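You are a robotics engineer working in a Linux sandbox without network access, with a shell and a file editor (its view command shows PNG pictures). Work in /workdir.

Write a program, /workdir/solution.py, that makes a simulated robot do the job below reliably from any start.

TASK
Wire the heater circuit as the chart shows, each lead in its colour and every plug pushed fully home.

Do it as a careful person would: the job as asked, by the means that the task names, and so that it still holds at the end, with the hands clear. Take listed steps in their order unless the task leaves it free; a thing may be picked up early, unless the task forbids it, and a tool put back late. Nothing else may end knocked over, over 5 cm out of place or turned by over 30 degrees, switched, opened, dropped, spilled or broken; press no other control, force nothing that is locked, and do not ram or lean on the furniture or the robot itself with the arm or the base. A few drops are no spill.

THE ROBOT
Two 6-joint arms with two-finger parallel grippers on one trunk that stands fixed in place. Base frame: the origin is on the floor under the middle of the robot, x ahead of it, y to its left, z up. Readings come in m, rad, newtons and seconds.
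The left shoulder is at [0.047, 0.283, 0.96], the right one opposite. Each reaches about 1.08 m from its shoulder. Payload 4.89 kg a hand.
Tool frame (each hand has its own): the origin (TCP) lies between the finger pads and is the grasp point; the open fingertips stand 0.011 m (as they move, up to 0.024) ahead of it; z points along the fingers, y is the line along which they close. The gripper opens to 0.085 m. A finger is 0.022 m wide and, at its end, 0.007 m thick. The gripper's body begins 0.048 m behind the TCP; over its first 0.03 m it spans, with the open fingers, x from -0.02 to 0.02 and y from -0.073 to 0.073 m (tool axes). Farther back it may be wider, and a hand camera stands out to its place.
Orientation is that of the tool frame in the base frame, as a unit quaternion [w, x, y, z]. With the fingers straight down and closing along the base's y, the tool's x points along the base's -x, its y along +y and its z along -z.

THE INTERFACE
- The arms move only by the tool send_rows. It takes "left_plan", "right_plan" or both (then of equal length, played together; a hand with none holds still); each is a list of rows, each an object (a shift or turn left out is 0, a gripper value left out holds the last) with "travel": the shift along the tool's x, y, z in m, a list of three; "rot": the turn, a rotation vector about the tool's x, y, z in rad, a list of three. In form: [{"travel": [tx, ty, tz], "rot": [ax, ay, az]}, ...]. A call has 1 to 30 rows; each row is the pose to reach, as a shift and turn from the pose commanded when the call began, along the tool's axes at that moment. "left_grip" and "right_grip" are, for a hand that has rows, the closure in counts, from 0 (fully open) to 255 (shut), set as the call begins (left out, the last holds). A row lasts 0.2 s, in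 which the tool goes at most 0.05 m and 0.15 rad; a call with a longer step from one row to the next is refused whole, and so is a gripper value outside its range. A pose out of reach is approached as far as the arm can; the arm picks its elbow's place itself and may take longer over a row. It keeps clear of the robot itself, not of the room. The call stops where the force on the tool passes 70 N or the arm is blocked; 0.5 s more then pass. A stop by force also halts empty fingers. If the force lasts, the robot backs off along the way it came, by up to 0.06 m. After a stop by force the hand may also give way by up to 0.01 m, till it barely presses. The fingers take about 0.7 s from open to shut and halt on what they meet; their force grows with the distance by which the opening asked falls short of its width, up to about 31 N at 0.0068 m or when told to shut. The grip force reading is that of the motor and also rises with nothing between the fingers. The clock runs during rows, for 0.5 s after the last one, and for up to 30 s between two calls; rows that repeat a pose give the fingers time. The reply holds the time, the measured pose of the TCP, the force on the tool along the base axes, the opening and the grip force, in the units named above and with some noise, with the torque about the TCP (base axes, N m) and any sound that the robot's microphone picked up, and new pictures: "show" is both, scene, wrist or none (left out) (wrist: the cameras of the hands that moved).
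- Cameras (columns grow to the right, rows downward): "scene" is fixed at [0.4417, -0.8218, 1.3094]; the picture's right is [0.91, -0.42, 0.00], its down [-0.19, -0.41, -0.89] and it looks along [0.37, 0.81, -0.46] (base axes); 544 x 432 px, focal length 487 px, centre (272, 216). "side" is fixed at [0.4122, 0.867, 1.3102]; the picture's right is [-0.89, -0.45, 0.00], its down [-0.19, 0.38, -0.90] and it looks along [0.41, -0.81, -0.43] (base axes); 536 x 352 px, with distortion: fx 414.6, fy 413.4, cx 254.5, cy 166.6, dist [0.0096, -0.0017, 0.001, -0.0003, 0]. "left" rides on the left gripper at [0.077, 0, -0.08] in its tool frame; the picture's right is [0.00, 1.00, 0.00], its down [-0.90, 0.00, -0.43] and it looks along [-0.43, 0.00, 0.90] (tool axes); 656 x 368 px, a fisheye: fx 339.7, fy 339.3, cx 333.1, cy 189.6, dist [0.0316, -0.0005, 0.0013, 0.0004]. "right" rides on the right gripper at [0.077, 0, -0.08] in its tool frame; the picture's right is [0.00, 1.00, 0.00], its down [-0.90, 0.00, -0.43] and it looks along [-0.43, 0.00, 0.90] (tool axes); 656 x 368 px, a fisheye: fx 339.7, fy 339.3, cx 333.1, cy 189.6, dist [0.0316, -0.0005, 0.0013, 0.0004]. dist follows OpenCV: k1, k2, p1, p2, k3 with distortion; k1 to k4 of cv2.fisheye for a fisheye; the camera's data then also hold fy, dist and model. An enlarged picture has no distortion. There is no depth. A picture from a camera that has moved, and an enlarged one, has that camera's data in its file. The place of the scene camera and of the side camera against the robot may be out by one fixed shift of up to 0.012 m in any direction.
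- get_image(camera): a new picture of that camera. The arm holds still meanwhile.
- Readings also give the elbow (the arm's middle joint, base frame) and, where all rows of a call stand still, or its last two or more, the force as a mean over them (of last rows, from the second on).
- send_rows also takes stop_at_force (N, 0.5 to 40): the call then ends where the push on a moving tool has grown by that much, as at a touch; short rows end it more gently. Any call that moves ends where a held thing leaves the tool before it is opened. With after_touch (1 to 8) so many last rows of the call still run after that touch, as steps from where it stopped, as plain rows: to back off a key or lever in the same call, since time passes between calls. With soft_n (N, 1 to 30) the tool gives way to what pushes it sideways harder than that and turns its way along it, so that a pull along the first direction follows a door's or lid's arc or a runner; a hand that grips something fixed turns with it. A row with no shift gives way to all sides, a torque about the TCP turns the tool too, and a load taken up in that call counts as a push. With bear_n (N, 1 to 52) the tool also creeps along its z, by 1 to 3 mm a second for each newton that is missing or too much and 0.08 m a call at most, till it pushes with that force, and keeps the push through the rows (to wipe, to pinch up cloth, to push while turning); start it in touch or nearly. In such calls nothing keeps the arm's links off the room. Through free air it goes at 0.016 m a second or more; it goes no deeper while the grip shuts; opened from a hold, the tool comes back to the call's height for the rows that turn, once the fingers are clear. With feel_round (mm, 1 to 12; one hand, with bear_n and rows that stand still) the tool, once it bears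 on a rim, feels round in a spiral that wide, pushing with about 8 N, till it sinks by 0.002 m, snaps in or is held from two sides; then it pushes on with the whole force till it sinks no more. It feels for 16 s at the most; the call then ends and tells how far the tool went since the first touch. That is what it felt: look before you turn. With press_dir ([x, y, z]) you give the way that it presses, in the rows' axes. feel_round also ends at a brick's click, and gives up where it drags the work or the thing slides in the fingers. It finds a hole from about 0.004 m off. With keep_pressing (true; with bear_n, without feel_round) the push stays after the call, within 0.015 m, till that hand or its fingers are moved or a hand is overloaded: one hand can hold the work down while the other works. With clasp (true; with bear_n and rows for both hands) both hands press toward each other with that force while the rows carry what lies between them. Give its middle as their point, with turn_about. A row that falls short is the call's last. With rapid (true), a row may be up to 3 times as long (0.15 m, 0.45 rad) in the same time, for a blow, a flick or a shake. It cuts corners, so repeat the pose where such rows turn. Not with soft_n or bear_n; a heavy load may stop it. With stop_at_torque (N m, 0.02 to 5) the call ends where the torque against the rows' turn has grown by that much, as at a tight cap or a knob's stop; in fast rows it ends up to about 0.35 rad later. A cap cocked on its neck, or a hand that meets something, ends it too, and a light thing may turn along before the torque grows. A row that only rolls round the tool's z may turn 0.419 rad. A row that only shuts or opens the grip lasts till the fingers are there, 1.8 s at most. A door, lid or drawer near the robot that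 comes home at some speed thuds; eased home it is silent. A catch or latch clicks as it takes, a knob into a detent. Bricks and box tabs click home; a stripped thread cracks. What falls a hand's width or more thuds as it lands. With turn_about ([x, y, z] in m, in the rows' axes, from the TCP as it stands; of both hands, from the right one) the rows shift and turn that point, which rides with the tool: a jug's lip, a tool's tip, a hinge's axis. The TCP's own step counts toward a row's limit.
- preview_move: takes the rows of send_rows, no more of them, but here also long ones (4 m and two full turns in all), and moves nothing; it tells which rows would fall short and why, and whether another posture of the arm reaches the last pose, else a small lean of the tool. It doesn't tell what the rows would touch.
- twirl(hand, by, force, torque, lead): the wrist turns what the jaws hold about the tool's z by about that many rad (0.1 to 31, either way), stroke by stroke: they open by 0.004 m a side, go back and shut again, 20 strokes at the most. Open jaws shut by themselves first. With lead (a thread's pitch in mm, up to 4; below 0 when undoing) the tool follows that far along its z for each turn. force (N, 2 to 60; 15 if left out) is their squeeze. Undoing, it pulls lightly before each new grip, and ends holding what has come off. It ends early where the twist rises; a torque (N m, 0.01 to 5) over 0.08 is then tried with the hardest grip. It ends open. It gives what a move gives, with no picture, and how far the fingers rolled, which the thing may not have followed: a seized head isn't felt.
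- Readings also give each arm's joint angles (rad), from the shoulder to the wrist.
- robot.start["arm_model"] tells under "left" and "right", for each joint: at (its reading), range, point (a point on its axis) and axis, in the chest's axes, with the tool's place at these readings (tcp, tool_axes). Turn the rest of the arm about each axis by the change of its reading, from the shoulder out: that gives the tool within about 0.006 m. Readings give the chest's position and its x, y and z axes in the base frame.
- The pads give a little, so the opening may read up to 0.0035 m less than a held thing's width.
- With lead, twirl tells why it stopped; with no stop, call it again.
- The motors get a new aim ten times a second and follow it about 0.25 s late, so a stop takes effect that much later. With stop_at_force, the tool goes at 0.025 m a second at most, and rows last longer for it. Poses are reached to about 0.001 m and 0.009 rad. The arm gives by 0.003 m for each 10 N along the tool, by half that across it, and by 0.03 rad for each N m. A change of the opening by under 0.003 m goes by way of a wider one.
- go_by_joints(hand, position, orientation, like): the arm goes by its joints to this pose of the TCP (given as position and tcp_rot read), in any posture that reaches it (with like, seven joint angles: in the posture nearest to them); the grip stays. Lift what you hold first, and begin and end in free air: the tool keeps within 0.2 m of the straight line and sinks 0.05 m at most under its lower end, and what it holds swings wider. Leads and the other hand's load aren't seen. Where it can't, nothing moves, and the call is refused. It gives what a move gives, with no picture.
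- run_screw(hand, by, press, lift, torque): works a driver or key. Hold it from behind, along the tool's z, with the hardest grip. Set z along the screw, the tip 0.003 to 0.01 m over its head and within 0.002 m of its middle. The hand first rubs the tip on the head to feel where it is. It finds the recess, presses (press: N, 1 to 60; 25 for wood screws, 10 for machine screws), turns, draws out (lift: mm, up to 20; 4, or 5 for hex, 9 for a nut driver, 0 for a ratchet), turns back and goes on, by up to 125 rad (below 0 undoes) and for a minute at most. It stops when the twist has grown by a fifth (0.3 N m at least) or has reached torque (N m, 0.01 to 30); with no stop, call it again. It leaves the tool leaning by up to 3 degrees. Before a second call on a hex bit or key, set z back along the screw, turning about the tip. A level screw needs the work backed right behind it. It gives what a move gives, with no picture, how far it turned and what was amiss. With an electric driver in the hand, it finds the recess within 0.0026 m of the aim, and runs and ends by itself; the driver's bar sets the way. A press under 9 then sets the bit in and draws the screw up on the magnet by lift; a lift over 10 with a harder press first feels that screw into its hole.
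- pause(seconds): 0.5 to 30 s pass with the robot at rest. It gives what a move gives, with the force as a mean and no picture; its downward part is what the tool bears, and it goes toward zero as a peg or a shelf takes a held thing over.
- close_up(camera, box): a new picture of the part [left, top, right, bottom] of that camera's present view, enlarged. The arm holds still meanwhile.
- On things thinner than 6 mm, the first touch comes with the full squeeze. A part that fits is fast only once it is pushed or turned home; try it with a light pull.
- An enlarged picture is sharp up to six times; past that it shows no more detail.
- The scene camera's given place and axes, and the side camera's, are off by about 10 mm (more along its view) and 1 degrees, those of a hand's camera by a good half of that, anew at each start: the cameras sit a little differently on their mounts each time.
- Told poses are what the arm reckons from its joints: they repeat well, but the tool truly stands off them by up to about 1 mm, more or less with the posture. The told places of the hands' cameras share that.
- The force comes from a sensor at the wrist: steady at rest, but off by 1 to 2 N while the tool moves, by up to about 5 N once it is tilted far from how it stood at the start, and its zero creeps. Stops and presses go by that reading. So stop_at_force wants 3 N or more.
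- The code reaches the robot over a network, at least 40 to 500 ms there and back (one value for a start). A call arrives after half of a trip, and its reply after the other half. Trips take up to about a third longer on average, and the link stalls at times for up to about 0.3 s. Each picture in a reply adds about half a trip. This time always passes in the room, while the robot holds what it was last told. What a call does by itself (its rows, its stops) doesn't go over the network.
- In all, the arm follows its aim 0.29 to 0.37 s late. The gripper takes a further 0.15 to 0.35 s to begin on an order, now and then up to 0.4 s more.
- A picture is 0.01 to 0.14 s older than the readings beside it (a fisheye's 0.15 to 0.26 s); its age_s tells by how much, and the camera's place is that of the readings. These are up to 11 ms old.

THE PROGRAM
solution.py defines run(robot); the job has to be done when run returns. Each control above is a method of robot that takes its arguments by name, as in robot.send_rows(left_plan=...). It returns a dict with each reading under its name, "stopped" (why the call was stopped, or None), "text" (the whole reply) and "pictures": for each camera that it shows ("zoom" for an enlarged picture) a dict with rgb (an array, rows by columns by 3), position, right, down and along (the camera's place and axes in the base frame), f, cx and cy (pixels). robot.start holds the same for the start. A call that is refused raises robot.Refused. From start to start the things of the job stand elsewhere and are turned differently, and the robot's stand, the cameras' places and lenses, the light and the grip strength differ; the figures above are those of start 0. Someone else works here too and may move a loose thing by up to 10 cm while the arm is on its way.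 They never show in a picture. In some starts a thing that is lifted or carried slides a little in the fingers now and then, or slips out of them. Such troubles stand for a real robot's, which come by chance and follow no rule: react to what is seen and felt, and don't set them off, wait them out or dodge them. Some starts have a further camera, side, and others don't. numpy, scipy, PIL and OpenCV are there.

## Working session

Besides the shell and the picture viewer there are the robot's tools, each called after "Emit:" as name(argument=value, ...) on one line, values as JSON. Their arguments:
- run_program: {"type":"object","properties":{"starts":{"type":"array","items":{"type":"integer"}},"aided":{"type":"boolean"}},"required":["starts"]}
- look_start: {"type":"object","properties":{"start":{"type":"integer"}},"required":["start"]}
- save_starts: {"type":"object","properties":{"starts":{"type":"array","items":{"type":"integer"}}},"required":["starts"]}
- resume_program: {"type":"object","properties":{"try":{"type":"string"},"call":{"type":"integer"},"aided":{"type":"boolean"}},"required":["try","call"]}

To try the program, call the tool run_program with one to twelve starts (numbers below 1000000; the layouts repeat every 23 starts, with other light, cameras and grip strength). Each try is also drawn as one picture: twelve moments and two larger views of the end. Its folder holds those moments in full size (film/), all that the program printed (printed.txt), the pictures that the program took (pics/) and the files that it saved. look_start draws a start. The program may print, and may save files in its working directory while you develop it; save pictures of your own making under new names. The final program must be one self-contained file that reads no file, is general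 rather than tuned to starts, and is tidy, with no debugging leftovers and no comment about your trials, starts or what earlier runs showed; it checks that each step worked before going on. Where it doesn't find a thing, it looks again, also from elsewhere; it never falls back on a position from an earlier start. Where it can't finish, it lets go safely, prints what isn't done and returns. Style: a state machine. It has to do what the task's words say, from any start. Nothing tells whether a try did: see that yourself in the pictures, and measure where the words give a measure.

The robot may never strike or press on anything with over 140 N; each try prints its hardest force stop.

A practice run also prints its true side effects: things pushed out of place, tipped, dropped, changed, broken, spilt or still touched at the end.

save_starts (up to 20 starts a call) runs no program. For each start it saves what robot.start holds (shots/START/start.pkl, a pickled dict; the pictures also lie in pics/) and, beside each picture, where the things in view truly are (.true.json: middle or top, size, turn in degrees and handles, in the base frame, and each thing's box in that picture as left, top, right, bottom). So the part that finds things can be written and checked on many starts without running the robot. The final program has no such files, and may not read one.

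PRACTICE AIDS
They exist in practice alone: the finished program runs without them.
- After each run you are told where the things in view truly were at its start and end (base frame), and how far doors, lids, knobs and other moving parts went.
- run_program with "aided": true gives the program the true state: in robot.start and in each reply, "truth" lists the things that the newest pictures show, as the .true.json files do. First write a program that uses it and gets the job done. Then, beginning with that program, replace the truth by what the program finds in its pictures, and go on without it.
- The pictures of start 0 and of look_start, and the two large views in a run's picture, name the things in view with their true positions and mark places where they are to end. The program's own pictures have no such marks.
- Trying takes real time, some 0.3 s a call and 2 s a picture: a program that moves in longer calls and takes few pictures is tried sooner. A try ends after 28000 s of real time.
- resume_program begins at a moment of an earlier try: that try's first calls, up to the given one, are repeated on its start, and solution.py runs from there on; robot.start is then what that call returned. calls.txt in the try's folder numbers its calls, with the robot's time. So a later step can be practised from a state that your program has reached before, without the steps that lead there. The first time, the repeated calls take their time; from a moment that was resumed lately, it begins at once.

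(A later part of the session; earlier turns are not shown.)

```bash
cd /workdir && cat src/00_head.py src/10_geometry.py src/20_sockets.py src/40_gripper.py src/50_arms.py
```

```text
"""Wires the heater circuit: five leads, ten plugs, one plug at a time.

The hand cameras find the sockets, which also serve to calibrate them. Before
each plug the bench is surveyed anew; the plug is taken by its barrel, measured
in the fingers, pushed home against a set force and checked in a close view.
Units are metres, radians, newtons and seconds, in the robot's base frame.
"""
import itertools
import math
from dataclasses import dataclass, replace

import cv2
import numpy as np
from scipy import ndimage, optimize
from scipy.spatial.transform import Rotation

HANDS = ("left", "right")
SIDE = {"left": 1.0, "right": -1.0}
COLOURS = ("red", "black", "yellow", "blue")
UP = np.array([0.0, 0.0, 1.0])

# The sockets from the robot's left to its right, with the colours of their discs.
SOCKETS = (("supply -", "black"), ("supply +", "red"),
           ("ammeter +", "red"), ("ammeter -", "black"),
           ("heater +", "red"), ("heater -", "black"),
           ("heater V+", "yellow"), ("heater V-", "blue"),
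           ("voltmeter +", "red"), ("voltmeter -", "black"))
# The chart: each lead's colour and the two sockets that it joins.
CHART = (("black", 0, 5), ("red", 1, 2), ("red", 3, 4), ("yellow", 6, 8), ("blue", 7, 9))
LEAD_COLOUR = {socket: colour for colour, *pair in CHART for socket in pair}
# The cases and the heater's block: the outer sockets under each, how far it reaches past
# them to the left and right, how far it stands back from the panel, and its height.
CASES = ((0, 1, 0.108, 0.024, 0.0, 0.122), (2, 3, 0.033, 0.033, 0.0, 0.137),
         (4, 7, 0.033, 0.033, 0.0, 0.082), (4, 7, -0.022, -0.022, 0.019, 0.143),
         (8, 9, 0.033, 0.033, 0.0, 0.137))
DISC_RADIUS, RING_RADIUS, HOLE_RADIUS = 0.0105, 0.00315, 0.0025
SOCKET_HEIGHT = 0.045

# A plug along its axis, measured from its middle.
PIN_TIP, BARREL_FRONT, BARREL_BACK, SLEEVE_END = 0.028, 0.010, -0.018, -0.028
PIN_RADIUS, BARREL_RADIUS, CABLE_RADIUS = 0.002, 0.0058, 0.002
# The widest gap between barrel and panel at which a plug counts as home.
HOME_GAP = 0.0007


# ---------------------------------------------------------------- geometry

def unit(v):
    v = np.asarray(v, float)
    return v / np.linalg.norm(v, axis=-1, keepdims=True)


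def turn(vector):
    return Rotation.from_rotvec(vector).as_matrix()


def heading(yaw, pitch=0.0):
    return np.array([math.cos(yaw) * math.cos(pitch), math.sin(yaw) * math.cos(pitch),
                     math.sin(pitch)])


def wrap(angle):
    return (angle + math.pi) % math.tau - math.pi


def hand_axes(yaw, lean):
    """Fingers down and closing across the heading yaw, their tips leaning that way."""
    return turn(yaw * UP) @ turn([0, -lean, 0]) @ np.diag([-1.0, 1.0, -1.0])


def box_points(low, high, spacing):
    """A lattice of points that fills a box."""
    ranges = [np.linspace(a, b, math.ceil((b - a) / spacing) + 1) for a, b in zip(low, high)]
    return np.stack(np.meshgrid(*ranges, indexing="ij"), -1).reshape(-1, 3)


def box_distance(points, boxes):
    """Each point's distance from the nearest of some boxes, below zero inside one."""
    least = np.full(points.shape[:-1], np.inf)
    for low, high in boxes:
        out = np.maximum(low - points, points - high)
        least = np.minimum(least, np.linalg.norm(np.maximum(out, 0), axis=-1) + np.minimum(out.max(-1), 0))
    return least


def plan_distance(points, others):
    """Each point's distance from the nearest of some others, as seen from above."""
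    return np.linalg.norm(points[:, None, :2] - others[:, :2], axis=2).min(1, initial=np.inf)


def ramp(value, zero, one):
    return np.clip((value - zero) / (one - zero), 0, 1)


class View:
    """A picture with its camera. The columns of axes are right, down and along."""

    def __init__(self, picture):
        self.rgb = np.asarray(picture["rgb"])
        self.told_origin = np.array(picture["position"], float)
        self.told_axes = Rotation.from_matrix(
            np.array([picture[k] for k in ("right", "down", "along")], float).T).as_matrix()
        self.origin, self.axes = self.told_origin, self.told_axes
        self.focal = np.array([picture["f"], picture.get("fy", picture["f"])], float)
        self.centre = np.array([picture["cx"], picture["cy"]], float) - 0.5
        self.fisheye = np.array(picture["dist"], float) if picture.get("model") == "fisheye" else None
        self.size = np.array(self.rgb.shape[1::-1])

    def correct(self, error):
        """Applies a mounting error: a shift and a turn in the camera's own axes."""
        self.origin = self.told_origin + self.told_axes @ error[:3]
        self.axes = self.told_axes @ turn(error[3:])
        return self

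    def stretch(self, angle):
        k, a = self.fisheye, angle * angle
        return 1 + a * (k[0] + a * (k[1] + a * (k[2] + a * k[3])))

    def project(self, points):
        q = (np.asarray(points) - self.origin) @ self.axes
        if self.fisheye is None:
            scale = 1 / np.maximum(q[..., 2], 1e-4)
        else:
            radius = np.hypot(q[..., 0], q[..., 1]) + 1e-9
            angle = np.arctan2(radius, q[..., 2])
            scale = angle * self.stretch(angle) / radius
        return q[..., :2] * scale[..., None] * self.focal + self.centre

    def rays(self, pixels):
        xy = (np.asarray(pixels, float) - self.centre) / self.focal
        along = np.ones(xy.shape[:-1])
        if self.fisheye is not None:
            radius = np.linalg.norm(xy, axis=-1) + 1e-9
            angle = radius
            for _ in range(8):
                angle = radius / self.stretch(angle)
            xy, along = xy * (np.sin(angle) / radius)[..., None], np.cos(angle)
        return unit(np.concatenate([xy, along[..., None]], -1)) @ self.axes.T

    def shows(self, pixels, margin=1):
        return np.all((pixels >= margin) & (pixels <= self.size - 1 - margin), axis=-1)


def sample(image, pixels):
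    """Bilinear values of an image at an array of (column, row) places."""
    flat = np.asarray(pixels, np.float32).reshape(-1, 2)
    count = len(flat)
    flat = np.concatenate([flat, np.zeros((-count % 1024, 2), np.float32)]).reshape(-1, 1024, 2)
    values = cv2.remap(image, flat, None, cv2.INTER_LINEAR, borderMode=cv2.BORDER_REPLICATE)
    return values.reshape(-1, *image.shape[2:])[:count].reshape(pixels.shape[:-1] + image.shape[2:])


# ---------------------------------------------------------------- sockets

@dataclass
class Disc:
    """A socket's disc as one picture shows it, with the panel's white; distance comes from its size."""
    view: View
    colour: str
    white: np.ndarray
    pixel: np.ndarray
    distance: float

    @property
    def ray(self):
        return self.view.rays(self.pixel)


def disc_colour(rgb, white):
    r, g, b = rgb / white
    if max(r, g, b) < 0.55 and max(r, g, b) - min(r, g, b) < 0.13:
        return "black"
    if r > 1.6 * max(g, b):
        return "red"
    if b > 1.6 * r and b > 1.2 * g:
        return "blue"
    if min(r, g) > 1.45 * b and g < 1.15 * r:
        return "yellow"
    return None


def circle_on_panel(view, pixels, normal):
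    """Fits a circle to an outline that lies on an upright panel at unit distance.

    Returns the way to its centre, its radius and each point's distance from the centre.
    """
    side = np.cross(UP, normal)
    rays = view.rays(pixels)
    rays = rays / np.maximum(rays @ normal, 1e-3)[:, None]
    xy = np.stack([rays @ side, rays[:, 2]], 1)
    keep = np.ones(len(xy), bool)
    for _ in range(3):
        centre = np.linalg.lstsq(np.c_[2 * xy, np.ones(len(xy))][keep], (xy[keep] ** 2).sum(1),
                                 rcond=None)[0][:2]
        radii = np.linalg.norm(xy - centre, axis=1)
        radius = np.median(radii)
        keep = np.abs(radii - radius) <= 3 * np.median(np.abs(radii - radius))
    return normal + centre[0] * side + centre[1] * UP, radius, radii


def find_discs(view, normal):
    """All round coloured discs on white panels, their rims found to a fraction of a pixel."""
    image = cv2.GaussianBlur(view.rgb.astype(np.float32), (0, 0), 0.7)
    low = image.min(2)
    width = int(view.focal[0] * 0.18) | 1
    panel = cv2.morphologyEx(low, cv2.MORPH_CLOSE, np.ones((width, width), np.uint8))
    outlines, _ = cv2.findContours((low < 0.62 * panel).astype(np.uint8), cv2.RETR_CCOMP,
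                                   cv2.CHAIN_APPROX_NONE)
    discs = []
    for outline in outlines:
        rim = outline[:, 0].astype(float)
        if not 16 < len(rim) < 4 * width or cv2.contourArea(outline, True) >= 0:
            continue
        middle = rim.mean(0)
        spokes = rim - middle
        if not view.shows(middle + 1.3 * spokes).all() or view.rays(middle) @ normal < 0.2:
            continue
        _, radius, radii = circle_on_panel(view, rim, normal)
        white = np.median(sample(image, middle + 1.4 * spokes), 0)
        inside = np.median(sample(image, middle + 0.62 * spokes), 0)
        colour = disc_colour(inside, white)
        if radii.std() > 0.1 * radius or white.min() < 0.45 * white.max() or colour is None:
            continue
        steps = np.linspace(0.7, 1.35, 27)
        share = (sample(low, middle + steps[:, None, None] * spokes) - inside.min()) \
            / (white.min() - inside.min())
        inner = np.clip((0.8 - share) / 0.6, 0, 1).mean(0)
        rim = middle + (steps[0] + inner * (steps[-1] - steps[0]))[:, None] * spokes
        way, radius, _ = circle_on_panel(view, rim, normal)
        discs.append(Disc(view, colour, white, view.project(view.origin + way),
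                          np.linalg.norm(way) * DISC_RADIUS / radius))
    return discs


def find_row(discs):
    """The rough places of all sockets from discs seen in several pictures, or None."""
    discs = [d for d in discs if d.ray[2] < -0.15]
    if len(discs) < 2 * len(SOCKETS):
        return None
    origins, rays = np.array([d.view.origin for d in discs]), np.array([d.ray for d in discs])
    names = np.array([d.colour for d in discs])
    guesses = origins + rays * np.array([d.distance for d in discs])[:, None]

    def at_height(z):
        spots = origins + rays * ((z - origins[:, 2]) / rays[:, 2])[:, None]
        gaps = np.linalg.norm(spots[:, None] - spots, axis=2)
        return spots, np.where(names[:, None] == names, gaps, np.inf)

    heights = np.median(guesses[:, 2]) + np.arange(-0.04, 0.06, 0.002)
    spots, gaps = at_height(max(heights, key=lambda z: np.exp(-(at_height(z)[1] / 0.012) ** 2).sum()))
    free = np.linalg.norm(spots - guesses, axis=1) < 0.3 * np.linalg.norm(spots - origins, axis=1)
    groups = []
    while free.any():
        near = (gaps < 0.025) & free & free[:, None]
        members = near[near.sum(1).argmax()]
        groups.append((np.median(spots[members], 0), names[members][0], members.sum()))
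        free &= ~members
    best = []
    for (a, _, _), (b, _, _) in itertools.combinations(groups, 2):
        if abs(a[1] - b[1]) > 0.2:
            normal = unit(np.cross(a - b, UP))
            line = [g for g in groups if abs((g[0] - a) @ normal) < 0.018]
            best = max(best, line, key=lambda found: sum(g[2] for g in found))
    best = sorted(sorted(best, key=lambda g: -g[2])[:len(SOCKETS)], key=lambda g: -g[0][1])
    if [g[1] for g in best] != [colour for _, colour in SOCKETS]:
        return None
    return np.array([g[0] for g in best])


def name_discs(discs, places, reach):
    """Pairs each disc with the socket of its colour that its ray passes within reach."""
    named = []
    for disc in discs:
        ways = places - disc.view.origin
        misses = np.linalg.norm(np.cross(ways, disc.ray), axis=1)
        misses[[colour != disc.colour for _, colour in SOCKETS]] = np.inf
        k = int(misses.argmin())
        if misses[k] < reach and abs(disc.distance / np.linalg.norm(ways[k]) - 1) < 0.25:
            named.append((k, disc))
    return named


def calibrate(named, places):
    """Solves for one camera's mounting error and the sockets' places as that hand sees them.

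    The sockets lie on one level line. Returns the error, the places and the typical miss of a ray.
    """
    index = np.array([k for k, _ in named])
    origins = np.array([d.view.told_origin for _, d in named])
    axes = np.array([d.view.told_axes for _, d in named])
    local = np.array([d.ray @ d.view.axes for _, d in named])
    weights = np.array([0.2 / d.distance for _, d in named])[:, None] ** 2

    def misses(x):
        ways = (places + x[6:].reshape(-1, 3))[index] - origins - axes @ x[:3]
        return np.cross(ways, np.einsum("nij,nj->ni", axes, local @ turn(x[3:6]).T)) * weights

    def residuals(x):
        ahead, left, up = (places + x[6:].reshape(-1, 3)).T
        off_line = np.r_[ahead - np.polyval(np.polyfit(left, ahead, 1), left), up - up.mean()]
        return np.r_[misses(x).ravel() / 0.0004, off_line / 0.001, x[:3] / 0.02, x[3:6] / 0.05, x[6:] / 0.05]

    x = optimize.least_squares(residuals, np.zeros(6 + places.size), loss="soft_l1",
                               x_scale=0.001).x
    return x[:6], places + x[6:].reshape(-1, 3), np.median(np.linalg.norm(misses(x), axis=1))


class Row:
    """The instruments: sockets, the way into them, the cases and the bench under them."""

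    def __init__(self, places):
        self.places = places
        self.middle = places.mean(0)
        along = np.linalg.svd((places - self.middle)[:, :2])[2][0]
        self.left = np.r_[along * np.sign(along[1]), 0.0]
        self.inward = np.cross(self.left, UP)
        self.yaw = math.atan2(self.inward[1], self.inward[0])
        self.bench = self.middle[2] - SOCKET_HEIGHT
        self.frame = np.array([self.inward, self.left, UP]).T
        local = self.local(places)
        self.boxes = [(np.array([local[a:b + 1, 0].mean() + back, local[b, 1] - right, -0.1]),
                       np.array([0.15, local[a, 1] + left, height - SOCKET_HEIGHT]))
                      for a, b, left, right, back, height in CASES]

    def local(self, points):
        return (points - self.middle) @ self.frame

    def place(self, x, y, height):
        """Base coordinates from: the way in from the panels, to the left, up from the bench."""
        return self.middle + np.stack(np.broadcast_arrays(x, y, height - SOCKET_HEIGHT), -1) @ self.frame.T

    def behind_panels(self, points, margin):
        """Whether points lie in or between the cases, or within a margin of them."""
        q = self.local(points)
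        return (q[..., 0] > -margin) & (q[..., 1] < self.boxes[0][1][1] + margin) \
            & (q[..., 1] > self.boxes[-1][0][1] - margin)

    def clearance(self, points):
        """Each point's distance from the nearest case, below zero inside one."""
        return box_distance(self.local(points), self.boxes)


# ---------------------------------------------------------------- the gripper's shape

FINGER_TIP, FINGER_HALF_WIDTH = 0.024, 0.011
WIDE, NARROW, SHUT = 0.085, 0.019, 0.0
GRIP_AT = -0.007

# Boxes in the tool frame around the nearly shut gripper: fingers, links, body and camera.
GRIPPER_BOXES = np.array([
    ([-0.011, -0.022, -0.012], [0.011, 0.022, 0.024]), ([-0.014, -0.040, -0.035], [0.014, 0.040, -0.012]),
    ([-0.020, -0.057, -0.055], [0.020, 0.057, -0.035]), ([-0.020, -0.067, -0.100], [0.020, 0.067, -0.055]),
    ([-0.036, -0.036, -0.170], [0.036, 0.036, -0.100]), ([-0.055, -0.016, -0.120], [-0.030, 0.016, -0.082]),
    ([0.064, -0.014, -0.110], [0.100, 0.014, -0.074])])
GRIPPER_POINTS = np.concatenate([box_points(low, high, 0.018) for low, high in GRIPPER_BOXES])


def tip_depth(lean):
    """How far the fingers' lowest corner lies under the TCP."""
    return FINGER_TIP * math.cos(lean) + FINGER_HALF_WIDTH * abs(math.sin(lean))


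def hide_fingers(view):
    """Marks in view.clear what the wide open fingers leave of the picture."""
    place, axes = view.tool
    view.clear = np.ones(view.rgb.shape[:2], np.uint8)
    for low, high in (([-0.013, 0.040, -0.035], [0.013, 0.053, 0.009]),
                      ([-0.013, 0.045, -0.035], [0.013, 0.060, 0.002]),
                      ([-0.021, 0.025, -0.070], [0.021, 0.085, -0.024])):
        for side in (1, -1):
            points = place + box_points(low, high, 0.01) * [1, side, 1] @ axes.T
            cv2.fillConvexPoly(view.clear, cv2.convexHull(view.project(points).astype(np.int32)), 0)
    return view


# ---------------------------------------------------------------- arms

class Arm:
    """An arm's joints, to tell beforehand which poses it reaches."""

    def __init__(self, start, name):
        model = start["arm_model"][name]
        chest, axes = np.array(start["chest position"]), np.array(start["chest axes"])
        used = np.any(model["axis"], axis=1)
        self.angles, self.limits = np.array(model["at"])[used], np.array(model["range"])[used]
        self.points = chest + np.array(model["point"])[used] @ axes
        self.ways = unit(np.array(model["axis"])[used] @ axes)
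        self.tool = chest + np.array(model["tcp"]) @ axes, (np.array(model["tool_axes"]) @ axes).T

    def forward(self, angles):
        """The tool's pose, and how each joint shifts and turns it."""
        shift, rotation, points, ways = np.zeros(3), np.eye(3), [], []
        for point, way, step in zip(self.points, self.ways, turn(self.ways * (angles - self.angles)[:, None])):
            points.append(shift + rotation @ point)
            ways.append(rotation @ way)
            rotation = rotation @ step
            shift = points[-1] - rotation @ point
        place = shift + rotation @ self.tool[0]
        return place, rotation @ self.tool[1], np.c_[np.cross(ways, place - np.array(points)), ways].T

    def reaches(self, place, yaw, lean):
        """Whether the pose lies well inside all joints' ranges; yaw counts full turns of the wrist."""
        goal, angles = hand_axes(yaw, lean), self.angles.copy()
        angles[-1] += (yaw - math.atan2(-self.tool[1][0, 1], self.tool[1][1, 1])) * np.sign(self.ways[-1, 2])
        for _ in range(25):
            at, axes, slopes = self.forward(angles)
            error = np.r_[place - at, Rotation.from_matrix(goal @ axes.T).as_rotvec()]
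            if np.linalg.norm(error) < 1e-3:
                return bool(np.all(np.abs(angles - self.limits.mean(1)) < np.ptp(self.limits, axis=1) / 2 - 0.06)
                            and np.linalg.svd(slopes)[1][-1] > 0.035)
            step = np.linalg.lstsq(slopes, error, rcond=None)[0]
            angles += step / max(1, np.abs(step).max() / 0.3)
        return False


class Hand:
    """One arm with its gripper and camera. Poses are (place, axes) of the tool."""

    def __init__(self, robot, name):
        self.robot, self.name = robot, name
        self.arm = Arm(robot.start, name)
        self.read(robot.start)
        self.aim = place, axes = self.pose
        self.lens = View(robot.start["pictures"][name])
        self.told_mount = (self.lens.told_origin - place) @ axes, axes.T @ self.lens.told_axes
        self.camera_error, self.white = np.zeros(6), np.ones(3)

    def read(self, reply):
        w, x, y, z = reply[self.name + "_tcp_rot"]
        self.pose = (np.array(reply[self.name + "_position"], float),
                     Rotation.from_quat([x, y, z, w]).as_matrix())
        self.force = np.array(reply.get(self.name + "_mean force", reply[self.name + "_force"]), float)
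        self.opening = reply[self.name + "_opening"]

    @property
    def mount(self):
        """The camera's true place and axes in the tool frame."""
        place, axes = self.told_mount
        return place + axes @ self.camera_error[:3], axes @ turn(self.camera_error[3:])

    def rows(self, path, step=0.04, swing=0.13, start=None):
        """The poses, a row apart, that lead through a path from start or the present aim."""
        poses, (place, axes) = [], start or self.aim
        for goal, goal_axes in path:
            rotation = Rotation.from_matrix(axes.T @ goal_axes).as_rotvec()
            count = max(1, math.ceil(max(np.linalg.norm(goal - place) / step,
                                         np.linalg.norm(rotation) / swing)))
            poses += [(place + (goal - place) * k / count, axes @ turn(rotation * k / count))
                      for k in range(1, count + 1)]
            place, axes = np.array(goal, float), goal_axes
        return poses

    def plan(self, poses):
        place, axes = self.aim
        return [{"travel": ((p - place) @ axes).tolist(),
                 "rot": Rotation.from_matrix(axes.T @ a).as_rotvec().tolist()} for p, a in poses]

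    def go(self, *path, step=0.04, **options):
        """Follows a path of poses; True if nothing stopped it."""
        return play({self: self.rows(path, step)}, **options)

    def look(self, points=None):
        """A picture taken at rest in free air: the whole view, or enlarged around some points."""
        for _ in range(4):
            if points is None:
                view = View(self.robot.get_image(camera=self.name)["pictures"][self.name])
            else:
                view = View(self.robot.close_up(camera=self.name, box=self.box(points))["pictures"]["zoom"])
            axes = view.told_axes @ self.told_mount[1].T
            view.tool = view.told_origin - axes @ self.told_mount[0], axes
            moved = np.linalg.norm(view.tool[0] - self.pose[0])
            self.pose = self.aim = view.tool
            if moved < 0.0012:
                break
        view.rgb = cv2.transform(view.rgb, np.diag(self.white.mean() / self.white))
        return view.correct(self.camera_error)

    def box(self, points):
        """The square of the camera's view that holds these points."""
        (place, axes), (offset, camera) = self.pose, self.mount
        self.lens.origin, self.lens.axes = place + axes @ offset, axes @ camera
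        pixels = self.lens.project(points)
        half = int(np.clip(np.ptp(pixels, axis=0).max() / 2 + 8, 55, self.lens.size[1] // 2))
        middle = np.clip((pixels.min(0) + pixels.max(0)) / 2, half, self.lens.size - half).astype(int)
        return [*(middle - half).tolist(), *(middle + half).tolist()]

    def pose_to_see(self, point, way, distance, roll=0.0):
        """The pose that puts the camera at a distance from a point, looking at it this way."""
        place, axes = self.mount
        right = unit(np.cross(UP, way))
        camera = np.array([right, np.cross(way, right), way]).T @ turn([0, 0, roll]) @ turn([-0.1, 0, 0])
        tool = camera @ axes.T
        return point - distance * way - tool @ place, tool


def play(moves, opening=None, rest=2, **options):
    """Plays rows of poses on one hand or both; True if nothing stopped them."""
    count = max(len(poses) for poses in moves.values()) + rest
    robot = next(iter(moves)).robot
    for first in range(0, count, 30):
        call, ends = dict(options), {}
        for hand, poses in moves.items():
            part = (poses + poses[-1:] * count)[first:min(first + 30, count)]
            call[hand.name + "_plan"], ends[hand] = hand.plan(part), part[-1]
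            if opening is not None:
                call[hand.name + "_grip"] = round(255 * (1 - opening / WIDE))
        reply = robot.send_rows(**call)
        for hand in moves:
            hand.read(reply)
            hand.aim = hand.pose if reply["stopped"] else ends[hand]
        if reply["stopped"]:
            return False
    return True
```

```bash
cd /workdir && cat src/30_survey.py src/35_fit.py
```

```text
# ---------------------------------------------------------------- survey of the leads

CELL, STRIDE = 0.002, 0.004
LEVELS = np.arange(-0.018, 0.060, 0.004)
PLUG_LEVEL = int(np.abs(LEVELS - BARREL_RADIUS).argmin())
CABLE_LENGTH = {"red": 0.26, "black": 0.385, "yellow": 0.26, "blue": 0.26}
BODY_STATIONS = np.arange(SLEEVE_END, PIN_TIP, 0.004)
BODY_RADII = np.interp(BODY_STATIONS, [SLEEVE_END, BARREL_BACK, BARREL_FRONT, BARREL_FRONT + 0.001],
                       [0.003, BARREL_RADIUS, BARREL_RADIUS, PIN_RADIUS])


@dataclass(eq=False)
class Plug:
    """A plug: its middle, the way its pin points, and its cable as far as it was traced.

    One that is in a socket has a gap to the panel. Its mate is the lead's other end, and
    bend is how far the cable turns to the left, in all, on its way there.
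    """
    colour: str
    middle: np.ndarray
    yaw: float
    pitch: float = 0.0
    score: float = 1.0
    socket: int = None
    gap: float = 0.0
    mate: "Plug" = None
    cable: np.ndarray = None
    bend: float = 0.0

    @property
    def axis(self):
        return heading(self.yaw, self.pitch)

    def at(self, along):
        return self.middle + along * self.axis

    @property
    def body(self):
        return self.at(BODY_STATIONS[:, None])

    @property
    def lead(self):
        return (self, self.mate) if self.mate else (self,)

    @property
    def free(self):
        """Whether neither end of its lead is in a socket."""
        return all(plug.socket is None for plug in self.lead)

    @property
    def curl(self):
        """1 if its cable bends round to its left, -1 if to its right."""
        return np.sign(np.cross(self.axis, self.cable[-1] - self.middle)[2])

    def near(self, other, reach=0.015):
        return self.colour == other.colour and np.linalg.norm(self.middle - other.middle) < reach


def seated(row, socket, gap=0.0):
    """The plug that belongs in a socket, when it is in there."""
    return Plug(LEAD_COLOUR[socket], row.places[socket] - (BARREL_FRONT + gap) * row.inward, row.yaw,
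                socket=socket, gap=gap)


def bench_colour(view, row):
    x, y = np.meshgrid(np.linspace(-0.24, -0.02, 40), np.linspace(-0.56, 0.56, 120))
    pixels = view.project(row.place(x, y, 0.0)).reshape(-1, 2)
    seen = sample(view.rgb, pixels[view.shows(pixels)]).astype(float)
    green = seen[(seen[:, 1] > seen[:, 0]) & (seen[:, 1] > 0.9 * seen[:, 2])]
    if len(green) < 10:
        green = view.rgb.reshape(-1, 3)
    return np.percentile(green, 60, axis=0)


def colour_shares(view, bench):
    """How much of each lead colour every pixel holds, from 0 (bare bench) to 1."""
    image = cv2.GaussianBlur(view.rgb.astype(np.float32), (0, 0), 0.6)
    r, g, b = cv2.split(image / bench.astype(np.float32))
    high = np.maximum(np.maximum(r, g), b)
    width = int(view.focal[0] * 0.11) | 1
    around = cv2.morphologyEx(np.minimum(high, 1), cv2.MORPH_CLOSE, np.ones((width, width), np.uint8))
    shares = {"red": (r - g - 2 * np.maximum(g - b, 0) - 0.15) / 0.7,
              "black": (0.85 - high / np.maximum(around, 0.6) - np.abs(b - g) * 0.5) / 0.35,
              "yellow": (g - b - np.maximum(r - 1.4 * g, 0) - 0.1) / 0.55,
              "blue": (b - np.maximum(g, r) - 0.06) / 0.42}
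    return np.clip(cv2.merge([shares[c] for c in COLOURS]), 0, 1)


class Survey:
    """What several pictures together tell of the space over the bench.

    A voxel holds a colour if every picture that sees it well shows that colour there.
    """

    def __init__(self, row, views):
        self.row = row
        self.xs, self.ys = np.arange(-0.42, 0.16, CELL), np.arange(-0.66, 0.66, CELL)
        x, y = np.meshgrid(self.xs, self.ys, indexing="ij")
        ground = row.place(x, y, 0.0)
        sharp = [self.sharpness(view, ground) for view in views]
        enough = 0.22 * np.max(sharp, 0)
        self.solid = np.ones((len(LEVELS), *x.shape, len(COLOURS)), np.float32)
        most = np.zeros_like(self.solid)
        counts = np.zeros(self.solid.shape[:3], np.uint8)
        flat, green = np.zeros_like(self.solid[0]), np.zeros(x.shape)
        total = np.full(x.shape, 1e-9)
        for view, quality in zip(views, sharp):
            bench = bench_colour(view, row)
            shares = colour_shares(view, bench)
            wide = cv2.dilate(shares, np.ones((3, 3), np.uint8))
            hidden = np.maximum(wide, 0.8 * wide.max(2, keepdims=True))
            for k, height in enumerate(LEVELS):
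                pixels = self.pixels(view, height)
                used = (cv2.remap(view.clear, pixels, None, cv2.INTER_NEAREST) > 0) & (quality > enough)
                both = cv2.remap(hidden, pixels, None, cv2.INTER_LINEAR)
                self.solid[k][used] = np.minimum(self.solid[k][used], both[used])
                both = cv2.remap(wide, pixels, None, cv2.INTER_LINEAR)
                most[k][used] = np.maximum(most[k][used], both[used])
                counts[k] += used
                if k == PLUG_LEVEL:
                    weight = quality * used
                    flat += cv2.remap(shares, pixels, None, cv2.INTER_LINEAR) * weight[..., None]
                    tint = cv2.remap(view.rgb, pixels, None, cv2.INTER_LINEAR) / bench
                    green += weight * (np.ptp(tint, axis=2) < 0.13 * tint.max(2))
                    total += weight
        self.flat = (flat / total[..., None]).astype(np.float32)
        self.on_bench = self.bench_outline(green / total > 0.5)
        self.margin = (ndimage.distance_transform_edt(self.on_bench) * CELL).astype(np.float32)
        self.solid = np.minimum(self.solid, most)
        self.solid[np.ix_(LEVELS < 0)] *= (self.margin < 0.01)[..., None]
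        self.solid[np.ix_(LEVELS > 0.008)] *= (counts[LEVELS > 0.008] > 1)[..., None]
        self.solid *= ~row.behind_panels(ground, 0.008)[..., None]
        self.flat *= (~row.behind_panels(ground, 0.005) & (self.margin > 0))[..., None]
        self.top = self.solid.max(0)
        self.top[(counts[PLUG_LEVEL] == 0) | (self.margin < 0.006)] += 0.3
        self.plugs = []

    def sharpness(self, view, ground):
        """How finely a picture shows each cell; zero where it doesn't, or a case is in the way."""
        ways = ground - view.origin
        pixels = self.pixels(view, BARREL_RADIUS)
        seen = cv2.remap(view.clear, pixels, None, cv2.INTER_NEAREST) > 0
        cases = np.zeros_like(view.clear)
        for low, high in self.row.boxes:
            low = np.maximum(low, [-1, -1, -SOCKET_HEIGHT])
            corners = self.row.middle + box_points(low, high, 0.02) @ self.row.frame.T
            cv2.fillConvexPoly(cases, cv2.convexHull(view.project(corners).astype(np.int32)), 1)
        seen &= (cv2.remap(cases, pixels, None, cv2.INTER_NEAREST) == 0) | (self.xs < 0)[:, None]
        return seen * (-ways[..., 2] / np.linalg.norm(ways, axis=-1) ** 4)

    def pixels(self, view, height):
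        """Where the cells, raised to a height, lie in a picture."""
        shrink = 5
        xs, ys = (v[:len(v) // shrink * shrink].reshape(-1, shrink).mean(1) for v in (self.xs, self.ys))
        coarse = view.project(self.row.place(*np.meshgrid(xs, ys, indexing="ij"), height))
        return cv2.resize(coarse.astype(np.float32), (len(self.ys), len(self.xs)))

    @staticmethod
    def bench_outline(green):
        labels, _ = ndimage.label(ndimage.binary_opening(green, np.ones((5, 5))))
        sizes = np.bincount(labels.ravel())
        sizes[0] = 0
        cells = np.argwhere((sizes > 0.1 * sizes.max())[labels])[:, ::-1].astype(np.int32)
        outline = np.zeros(green.shape, np.uint8)
        if len(cells):
            cv2.fillConvexPoly(outline, cv2.convexHull(cells), 1)
        return outline > 0

    def cells(self, points):
        """The (column, row) of points in the survey's maps."""
        local = self.row.local(points)
        return np.stack([(local[..., 1] - self.ys[0]) / CELL, (local[..., 0] - self.xs[0]) / CELL], -1)

    def value(self, image, points):
        return sample(np.ascontiguousarray(image), self.cells(points))

    def filled(self, points):
        """How surely each lead colour fills the space at these points."""
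        column, line = np.moveaxis(np.rint(self.cells(points)).astype(int), -1, 0)
        level = np.rint((points[..., 2] - self.row.bench - LEVELS[0]) / 0.004).astype(int)
        inside = (level >= 0) & (level < len(LEVELS))
        return self.solid[np.clip(level, 0, len(LEVELS) - 1), np.clip(line, 0, len(self.xs) - 1),
                          np.clip(column, 0, len(self.ys) - 1)] * inside[..., None]

    def holds(self, socket):
        """Whether a plug of the right colour stands out from a socket."""
        points = self.row.places[socket] - np.arange(0.012, 0.03, 0.002)[:, None] * self.row.inward
        return self.filled(points)[:, COLOURS.index(LEAD_COLOUR[socket])].mean() > 0.5

    def find_plugs(self, colour, image, height, least):
        """Plug shapes in a map, the best first: a barrel with a cable at one end only."""
        lines, columns = np.nonzero(cv2.GaussianBlur(image, (0, 0), 1.5) > 0.55)
        if not len(lines):
            return []
        centres = self.row.place(self.xs[lines], self.ys[columns], height)
        yaws = np.arange(0, math.tau, math.tau / 48)
        scores = []
        for yaw in yaws:
            def strip(start, end, across):
                along = np.arange(start, end + 1e-4, 0.003)[:, None] * heading(yaw)
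                offsets = along + across * heading(yaw + math.pi / 2)
                return self.value(image, centres[:, None] + offsets).mean(1)
            barrel = np.minimum(strip(-0.016, 0.008, 0.0035), strip(-0.016, 0.008, -0.0035))
            flanks = strip(-0.016, 0.008, 0.010) + strip(-0.016, 0.008, -0.010)
            neck = strip(-0.036, -0.027, 0.005) + strip(-0.036, -0.027, -0.005)
            scores.append(barrel - 0.2 * flanks - 0.1 * neck - 0.5 * strip(0.016, 0.026, 0)
                          - 0.35 * (1 - strip(-0.031, -0.019, 0)))
        scores = np.array(scores)
        best, plugs = scores.max(0), []
        while best.max() > least:
            k = best.argmax()
            plug = Plug(colour, centres[k], wrap(yaws[scores[:, k].argmax()]), score=float(best[k]))
            plugs.append(plug)
            offsets = centres - plug.middle
            along = offsets @ plug.axis
            best[(np.abs(along) < 0.032) & (np.linalg.norm(np.cross(offsets, plug.axis), axis=1) < 0.009)] = -1
        return plugs

    def trace(self, plug, others):
        """Follows a plug's cable by a beam search.

        Returns the cost and course of the best way to each other plug, and under None
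        those of the best way of the cable's length, wherever it ends.
        """
        image = np.ascontiguousarray(np.minimum(self.top[..., COLOURS.index(plug.colour)], 1))
        length = CABLE_LENGTH[plug.colour]
        bends = np.array([0, 0.05, -0.05, 0.12, -0.12, 0.24, -0.24, 0.4, -0.4])
        offsets = np.linspace(-0.002, 0.002, 3)[:, None] * heading(plug.yaw + math.pi / 2)
        places = plug.at(SLEEVE_END) + offsets
        yaws, costs = np.full(3, plug.yaw + math.pi), np.zeros(3)
        history, found = [(places, np.zeros(3, int))], {}

        def course(k):
            points = []
            for spots, parents in reversed(history):
                points.append(spots[k])
                k = parents[k]
            return np.array(points[::-1])

        for step in range(1, int(1.15 * length / STRIDE)):
            parents = np.repeat(np.arange(len(yaws)), len(bends))
            bend = np.tile(bends, len(yaws))
            yaws = yaws[parents] + bend
            places = places[parents] + STRIDE * np.stack([np.cos(yaws), np.sin(yaws), 0 * yaws], 1)
            costs = costs[parents] + 1 - self.value(image, places) + 6 * bend ** 2
            order = np.argsort(costs)
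            keys = np.c_[np.rint(places[order, :2] / 0.003), np.rint(yaws[order] / 0.2)] @ [1e7, 1e3, 1]
            keep = order[np.sort(np.unique(keys, return_index=True)[1])[:400]]
            places, yaws, costs = places[keep], yaws[keep], costs[keep]
            history.append((places, parents[keep]))
            if step == int(0.85 * length / STRIDE):
                found[None] = costs[0], course(0)
            if step * STRIDE < 0.7 * length:
                continue
            for other in others:
                gaps = np.linalg.norm((places - other.at(SLEEVE_END))[:, :2], axis=1)
                ends = costs + gaps / 0.003 + 6 * wrap(yaws - other.yaw) ** 2 \
                    + ((step * STRIDE - length) / 0.02) ** 2
                if ends.min() < found.get(other, (np.inf,))[0]:
                    found[other] = ends.min(), course(ends.argmin())
        return found

    def raise_course(self, colour, course):
        """Gives each point of a cable's course the height at which its colour fills the space."""
        points = np.repeat(course[:, None], len(LEVELS), 1)
        points[..., 2] = self.row.bench + LEVELS
        costs = 1 - self.filled(points)[..., COLOURS.index(colour)] + 1.5 * np.abs(LEVELS - CABLE_RADIUS)
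        climb = ((LEVELS[:, None] - LEVELS) / 0.004) ** 2 * 0.15
        totals, choices = costs[0] + np.abs(self.row.bench + LEVELS - course[0, 2]) / 0.004, []
        for cost in costs[1:]:
            choices.append((totals + climb).argmin(1))
            totals = (totals + climb).min(1) + cost
        levels = [totals.argmin()]
        for choice in reversed(choices):
            levels.append(choice[levels[-1]])
        return points[np.arange(len(course)), levels[::-1]]

    def find_leads(self, wired, known):
        """Finds the loose plugs and pairs all plugs by their cables; a plug's mate may be out of sight.

        wired maps sockets to their plugs' gaps. known holds the pairs of plugs found joined before.
        """
        for index, colour in enumerate(COLOURS):
            leads = sum(c == colour for c, _, _ in CHART)
            plugs = [seated(self.row, k, gap) for k, gap in wired.items() if LEAD_COLOUR[k] == colour]
            missing = 2 * leads - len(plugs)
            image = np.ascontiguousarray(self.flat[..., index])
            plugs += self.find_plugs(colour, image, BARREL_RADIUS, 0.3)[:missing] if missing else []
            ways = {p: self.trace(p, [q for q in plugs if q is not p]) for p in plugs}

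            def cost(pairs):
                total = sum(min(ways[p][None][0], 70) / 2 + 12 for p in plugs if p not in sum(pairs, ()))
                for a, b in pairs:
                    total += min(ways[a][b][0], ways[b][a][0], 70)
                    if any(p.near(a) and q.near(b) or p.near(b) and q.near(a) for p, q in known):
                        total -= 15 if None in (a.socket, b.socket) else 50
                return total

            options = [pairs for count in range(max(len(plugs) - leads, 0), leads + 1)
                       for pairs in itertools.combinations(itertools.combinations(plugs, 2), count)
                       if len(set(sum(pairs, ()))) == 2 * count]
            for a, b in min(options, key=cost):
                if ways[b][a][0] < ways[a][b][0]:
                    a, b = b, a
                steps = np.diff(ways[a][b][1], axis=0)
                bend = wrap(np.diff([a.yaw + math.pi, *np.arctan2(steps[:, 1], steps[:, 0]), b.yaw])).sum()
                a.mate, a.bend, b.mate, b.bend = b, bend, a, -bend
            for plug in plugs:
                traced = plug.mate is not None and ways[plug][plug.mate][0] < ways[plug][None][0] + 25
                course = self.raise_course(colour, ways[plug][plug.mate if traced else None][1])
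                plug.cable = course[:len(course) // 2 + 1] if traced else course
            self.plugs += plugs


# ---------------------------------------------------------------- close measurements

class Edges:
    """Tells how strong an edge a picture has along given lines in space."""

    def __init__(self, view, blur):
        self.view = view
        image = cv2.GaussianBlur(view.rgb.astype(np.float32), (0, 0), blur)
        level = cv2.GaussianBlur(image.max(2), (0, 0), 4 * blur)[..., None] + 30
        scale = 0.31 * math.hypot(blur, 1.2)
        self.slopes = [cv2.Sobel(image, -1, *order, scale=scale) / level for order in ((1, 0), (0, 1))]

    def strength(self, points, ways):
        pixels = self.view.project(points)
        along = unit(self.view.project(points + 1e-4 * ways) - pixels + 1e-9)
        slope = sample(self.slopes[0], pixels) * along[..., 1:] - sample(self.slopes[1], pixels) * along[..., :1]
        contrast = np.linalg.norm(slope, axis=-1)
        return contrast / (contrast + 0.25) * self.view.shows(pixels)


def search(scorer, spread, blurs, starts):
    """Finds the offsets that score best, by ever narrower random draws on ever sharper pictures.

    Offsets the size of spread are usual. Every second start skips the most blurred picture.
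    Returns the offsets and their score.
    """
    random, scorers, found = np.random.default_rng(0), [scorer(blur) for blur in blurs], []
    for start in range(starts):
        mean, cover, count = np.zeros(len(spread)), np.diag(np.square(spread)) * 2, 2000
        for score in scorers[start % 2:] + scorers[-1:]:
            for _ in range(3):
                draws = random.multivariate_normal(mean, cover, count)
                scores = score(draws) - 0.004 * np.square(draws / spread).sum(1)
                best = draws[np.argsort(-scores)[:20]]
                mean, cover, count = best.mean(0), 2 * np.cov(best.T), 300
        found.append((scores.max(), start, mean))
    mean = max(found)[2]
    return mean, float(scorers[-1](mean[None])[0])


def plug_lines(eye, held, bare):
    """Points and directions of a plug's edges that are seen from eye, all in the plug's frame.

    The pads hide the barrel's sides while it is held; the pin shows only if it is bare.
    """
    def spoke(angle, radius, along=0.0):
        return np.array([along, radius * math.cos(angle), radius * math.sin(angle)])

    def faces_eye(k):
        return int(spoke(k * math.pi / 4, 1) @ eye > BARREL_RADIUS)

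    facing = unit(eye * [0, 1, 1])
    lines, corner = [], BARREL_RADIUS / math.cos(math.pi / 8)
    for k in range(8):
        before, after = (k - 0.5) * math.pi / 4, (k + 0.5) * math.pi / 4
        if faces_eye(k) + faces_eye(k + 1) > held:
            lines.append((spoke(after, corner, BARREL_BACK), spoke(after, corner, BARREL_FRONT), 7))
        if faces_eye(k):
            lines.append((spoke(before, corner, BARREL_FRONT), spoke(after, corner, BARREL_FRONT), 8))
        if faces_eye(k) or abs(spoke(k * math.pi / 4, 1) @ facing) < 0.8:
            back = BARREL_BACK + 0.0005
            lines.append((spoke(before, corner, back), spoke(after, corner, back), 4))
    around = math.atan2(eye[2], eye[1])
    for side in (around - math.pi / 2, around + math.pi / 2):
        lines.append((spoke(side, 0.0039, BARREL_BACK - 0.002), spoke(side, 0.00275, SLEEVE_END), 8))
        if bare:
            lines.append((spoke(side, PIN_RADIUS, PIN_TIP - 0.009), spoke(side, PIN_RADIUS, PIN_TIP - 0.002), 5))
    for side in (-0.6, 0.0, 0.6) if bare else ():
        lines.append((spoke(around + side - 0.3, PIN_RADIUS, PIN_TIP - 0.0015),
                      spoke(around + side + 0.3, PIN_RADIUS, PIN_TIP - 0.0015), 3))
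    points = np.concatenate([a + (np.arange(n)[:, None] + 0.5) / n * (b - a) for a, b, n in lines])
    return points, np.concatenate([[unit(b - a)] * n for a, b, n in lines])


def plug_patches(eye):
    """Points that must show a plug's colour and points around it that must not."""
    across = unit(np.cross([1.0, 0, 0], eye))

    def strips(start, end, *offsets):
        return [[along, 0, 0] + offset * across for along in np.linspace(start, end, 7) for offset in offsets]

    inside = strips(-0.016, 0.009, -0.004, 0.0, 0.004) + strips(-0.030, -0.018, 0.0)
    outside = strips(-0.016, 0.009, -0.0085, 0.0085) + strips(0.021, 0.027, -0.004, 0.004) \
        + strips(-0.034, -0.027, -0.0055, 0.0055)
    return np.array(inside), np.array(outside)


def fit_plug(view, row, plug, spread, held=False):
    """Moves a plug till it fits a picture, by its edges and, unless it is held, by its colour.

    spread: the doubt along it, to its left, upward, and in its yaw and pitch.
    """
    shares = None if held else colour_shares(view, bench_colour(view, row))[..., COLOURS.index(plug.colour)].copy()
    frame = turn(plug.yaw * UP) @ turn([0, -plug.pitch, 0])
    eye = (view.origin - plug.middle) @ frame
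    points, ways = plug_lines(eye, held, plug.socket is None)
    inside, outside = plug_patches(eye)
    per_millimetre = view.focal[0] / np.linalg.norm(eye) / 1000

    def scorer(blur):
        edges = Edges(view, max(blur * per_millimetre, 0.6))

        def score(offsets):
            turns = (frame @ turn(offsets[:, 3:4] * UP) @ turn(offsets[:, 4:5] * [0, -1, 0])).transpose(0, 2, 1)
            middles = (plug.middle + offsets[:, :3] @ frame.T)[:, None]
            total = edges.strength(middles + points @ turns, ways @ turns).mean(1)
            if not held:
                total += sample(shares, view.project(middles + inside @ turns)).mean(1) \
                    - sample(shares, view.project(middles + outside @ turns)).mean(1)
            return total
        return score

    offsets, score = search(scorer, np.array(spread), (0.7, 0.3, 0.18, 0.1), 6)
    return replace(plug, middle=plug.middle + frame @ offsets[:3], yaw=plug.yaw + offsets[3],
                   pitch=plug.pitch + offsets[4], score=score)


def fit_socket(view, row, place, plugged=False):
    """A socket's place and score.

    An open one is seen between the fingers: its ring and the top and bottom of its disc.
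    Of a plugged one, the upper rim of the disc shows.
    """
    if plugged:
        angles, radii = np.linspace(-1.9, 1.9, 60), DISC_RADIUS
    else:
        full, ends = np.arange(0, math.tau, math.tau / 24), np.linspace(-0.45, 0.45, 10)
        angles = np.r_[full, full, ends, ends + math.pi]
        radii = np.repeat([HOLE_RADIUS, RING_RADIUS, DISC_RADIUS], [24, 24, 20])[:, None]
    spokes = np.cos(angles)[:, None] * UP + np.sin(angles)[:, None] * row.left
    per_millimetre = view.focal[0] / np.linalg.norm(place - view.origin) / 1000

    def scorer(blur):
        edges = Edges(view, blur * per_millimetre)
        return lambda offsets: edges.strength(
            (place + offsets @ row.frame.T)[:, None] + radii * spokes, np.cross(row.inward, spokes)).mean(1)

    offsets, score = search(scorer, np.array([0.001, 0.0015, 0.0003 if plugged else 0.0015]), (0.25, 0.15, 0.1), 2)
    return place + row.frame @ offsets, score
```

```bash
cd /workdir && cat dev/t13.py dev/t21.py dev/cache.py dev/t19.py; cat mk.sh tr.sh dev/drop.py; ls -la /tmp/cache*.pkl; ls runs | tail -20
```

```text
exec(open('dev/lib.py').read())
class FH:
    def __init__(s,st,n): s.name=n; s.arm=Arm(st,n)
st=pickle.load(open('shots/0/start.pkl','rb')); H=[FH(st,n) for n in HANDS]
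def say(m): return 'None' if m is None else '%s(%d,%d)%s %s yaw %d lean %d ->%s land %s'%(m.plug.colour,m.plug.middle[0]*1e3,m.plug.middle[1]*1e3,m.plug.socket,m.hand.name,math.degrees(m.yaw),math.degrees(m.lean),m.socket,None if m.landing is None else np.round(m.landing[:2]*1e3))
def reload(f,before=()):
    D=pickle.load(open(f,'rb')); S=Survey(Row(D['places']),[mkview(v) for v in D['views']]); S.find_leads({k:0.0 if isinstance(g,str) else g for k,g in D['wired'].items()},before); return S
def explain(Pl):
    B=Pl.burials()
    for p in Pl.plugs:
        hs=['%.0f'%Pl.hindrance(p,grasp_pose(p,l,Pl.row.bench)) for l in LEANS]
        for pair in Pl.targets(p):
            c,m=Pl.way_to(p,pair,14); print('  ',p.colour,np.round(p.middle[:2]*1e3),p.socket,'score %.2f'%p.score,pair,'hind',hs,'burial %.1f'%B.get(p,0),'extra %.1f'%c,say(m))
exec(open('dev/t13.py').read())
for a in sys.argv[1:]:
    r,c=a.split(':'); S=reload(glob.glob('runs/%s*'%r)[0]+'/d%03d_survey.pkl'%int(c)); t=time.time()
    print(a,say(Planner(S,H,[]).next_move(False)),'%.1fs'%(time.time()-t),flush=True)
# cache the plugs of every survey that led to a move
import multiprocessing as mp
exec(open('dev/t13.py').read())
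def job(a):
    d,call,line,after=a
    S=reload(d+'/d%03d_survey.pkl'%call)
    return dict(run=d[5:],call=call,line=line,after=after,places=S.row.places,plugs=[{**p.__dict__,'mate':None if p.mate is None else S.plugs.index(p.mate)} for p in S.plugs])
for g in sys.argv[1:]:
    jobs=[]
    for d in sorted(glob.glob('runs/%s*'%g)):
        L=open(d+'/log.txt').read().split('\n'); I=[i for i,l in enumerate(L) if '] approach' in l]+[len(L)]
        for i,j in zip(I,I[1:]): jobs.append((d,int(L[i][1:].split()[0]),L[i],'\n'.join(L[i:j])))
    with mp.Pool(2) as P: pickle.dump(P.map(job,jobs),open('/tmp/cache%s.pkl'%g,'wb'))
exec(open('dev/t13.py').read())
# play the whole order offline: every chosen lead is put in its sockets as an ideal U
def ideal(row,a,b):
    A,B=seated(row,a),seated(row,b); A.mate,B.mate=B,A; ya,yb=row.local(row.places[[a,b]])[:,1]; r=min(abs(ya-yb)/2,0.05); s=np.sign(yb-ya)
    for P,y,s in ((A,ya,s),(B,yb,-s)):
        t=np.linspace(0,math.pi/2,16); xs=np.r_[np.arange(-0.038,-0.13+r,-0.004),-0.13+r-r*np.sin(t)]; ys=np.r_[np.full(len(xs)-16,y),y+s*r*(1-np.cos(t))]
        e=np.arange(ys[-1],(ya+yb)/2,s*0.004); xs=np.r_[xs,np.full(len(e),-0.13)]; ys=np.r_[ys,e]
        P.cable=row.place(xs,ys,np.interp(xs,[-0.13,-0.04],[0.02,0.045]))
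    return [A,B]
SS=[]
for f in LOGS:
    L=load(f); S=Survey(L['row'],[hide_fingers(e[1]) for e in L['survey']]); S.find_leads({},[]); SS.append((L['start'],S))
    if len(sys.argv)>1 and L['start'] not in map(int,sys.argv[1:]): SS.pop()
    if not SS: continue
    n,S=SS.pop(); out=[]; t=time.time()
    for k in range(5):
        Pl=Planner(S,H,[]); m=Pl.best_move(14)
        if m is None: out.append('STUCK '+say(Pl.next_move(True))); break
        if len(sys.argv)>1 and Pl.burials()[m.plug]>14: explain(Pl); break
        b=[p[1] for p in Pl.targets(m.plug) if p[0]==m.socket][0]
        tw=' T'*bool(m.plug.curl*(m.socket-b)<0)+(' X'*bool(m.landing is not None and m.plug.curl*(m.landing[1]-S.row.places[m.socket,1])<0))
        out.append('%s>%d%s b%.0f %s%s'%(m.plug.colour[:3],m.socket,'g' if m.may_snag else '',Pl.burials()[m.plug],'stay' if m.landing is None else '(%d,%d)'%tuple(np.round((S.row.local(m.landing)[:2]-[0,S.row.local(S.row.places[m.socket])[1]])*1e3)),tw))
        S.plugs=[p for p in S.plugs if p not in m.plug.lead]+ideal(S.row,m.socket,b)
    print(n,'%.0fs'%(time.time()-t),' | '.join(out),flush=True)
#!/bin/bash
# mk.sh [extra files] : dev build with the spy
cd /workdir; cat src/*.py dev/spy.py "$@" > solution.py; python3 -c "import ast;ast.parse(open('solution.py').read())"
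#!/bin/bash
# tr.sh RUNGLOB : trouble lines with the move they belong to
for d in /workdir/runs/$1*; do echo "== $(basename $d) $(grep -c '] approach' $d/log.txt) moves"; awk '/\] approach/{a=$0; sub(/\[[^]]*\] approach/,"",a); f=""; if(a~/FROM|TUG/){print a; a=""}} /fit .* plug /{f=$NF} /STOP/{s=$0; sub(/.*hand\): /,"",s); st=substr(s,1,45)} /\] (let_go|set_down|put_back)|MISS/{x=$0; sub(/\[[^]]*\] /,"",x); print a, "| fit",f,"|",x,st; a=""; st=""} /^Not done|DROP/{print}' $d/log.txt | head -${2:-14} | cut -c1-190; done

# practice only: drop the plug at a random point of some carries, to exercise the recovery
_rng=np.random.default_rng(); _drops=[0]; _c0=Job.carry
def _carry(s):
    m,hand=s.move,s.move.hand
    if m.socket is not None and m.plug.gap<=HOME_GAP and _drops[0]<3 and _rng.random()<0.3:
        rows=hand.rows([s.grip.pose(a,b) for a,b in m.route],0.03); k=int(_rng.integers(3,len(rows)))
        if play({hand:rows[:k]},rest=0):
            hand.go(hand.aim,opening=0.03,rest=2); hand.go(hand.aim,opening=SHUT,rest=1); _drops[0]+=1
            print('#%d DROP let_go at'%_N[0],_mm(s.row.local(hand.pose[0])+[0,s.row.middle[1],SOCKET_HEIGHT]),'yaw %d'%math.degrees(math.atan2(-hand.pose[1][0,1],hand.pose[1][1,1])))
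        return s.let_go
    return _c0(s)
Job.carry=_carry
-rw-r--r-- 1 agent agent 1643062 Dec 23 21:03 /tmp/cache019.pkl
-rw-r--r-- 1 agent agent 2181732 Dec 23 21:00 /tmp/cache021.pkl
-rw-r--r-- 1 agent agent 2228146 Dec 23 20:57 /tmp/cache026.pkl
021_start58
021_start59
021_start60
022_start47
023_start47
024_start47
025_start47
026_start61
026_start62
026_start63
026_start64
026_start65
026_start66
026_start67
026_start68
026_start69
026_start70
026_start71
026_start72
027_start61
```

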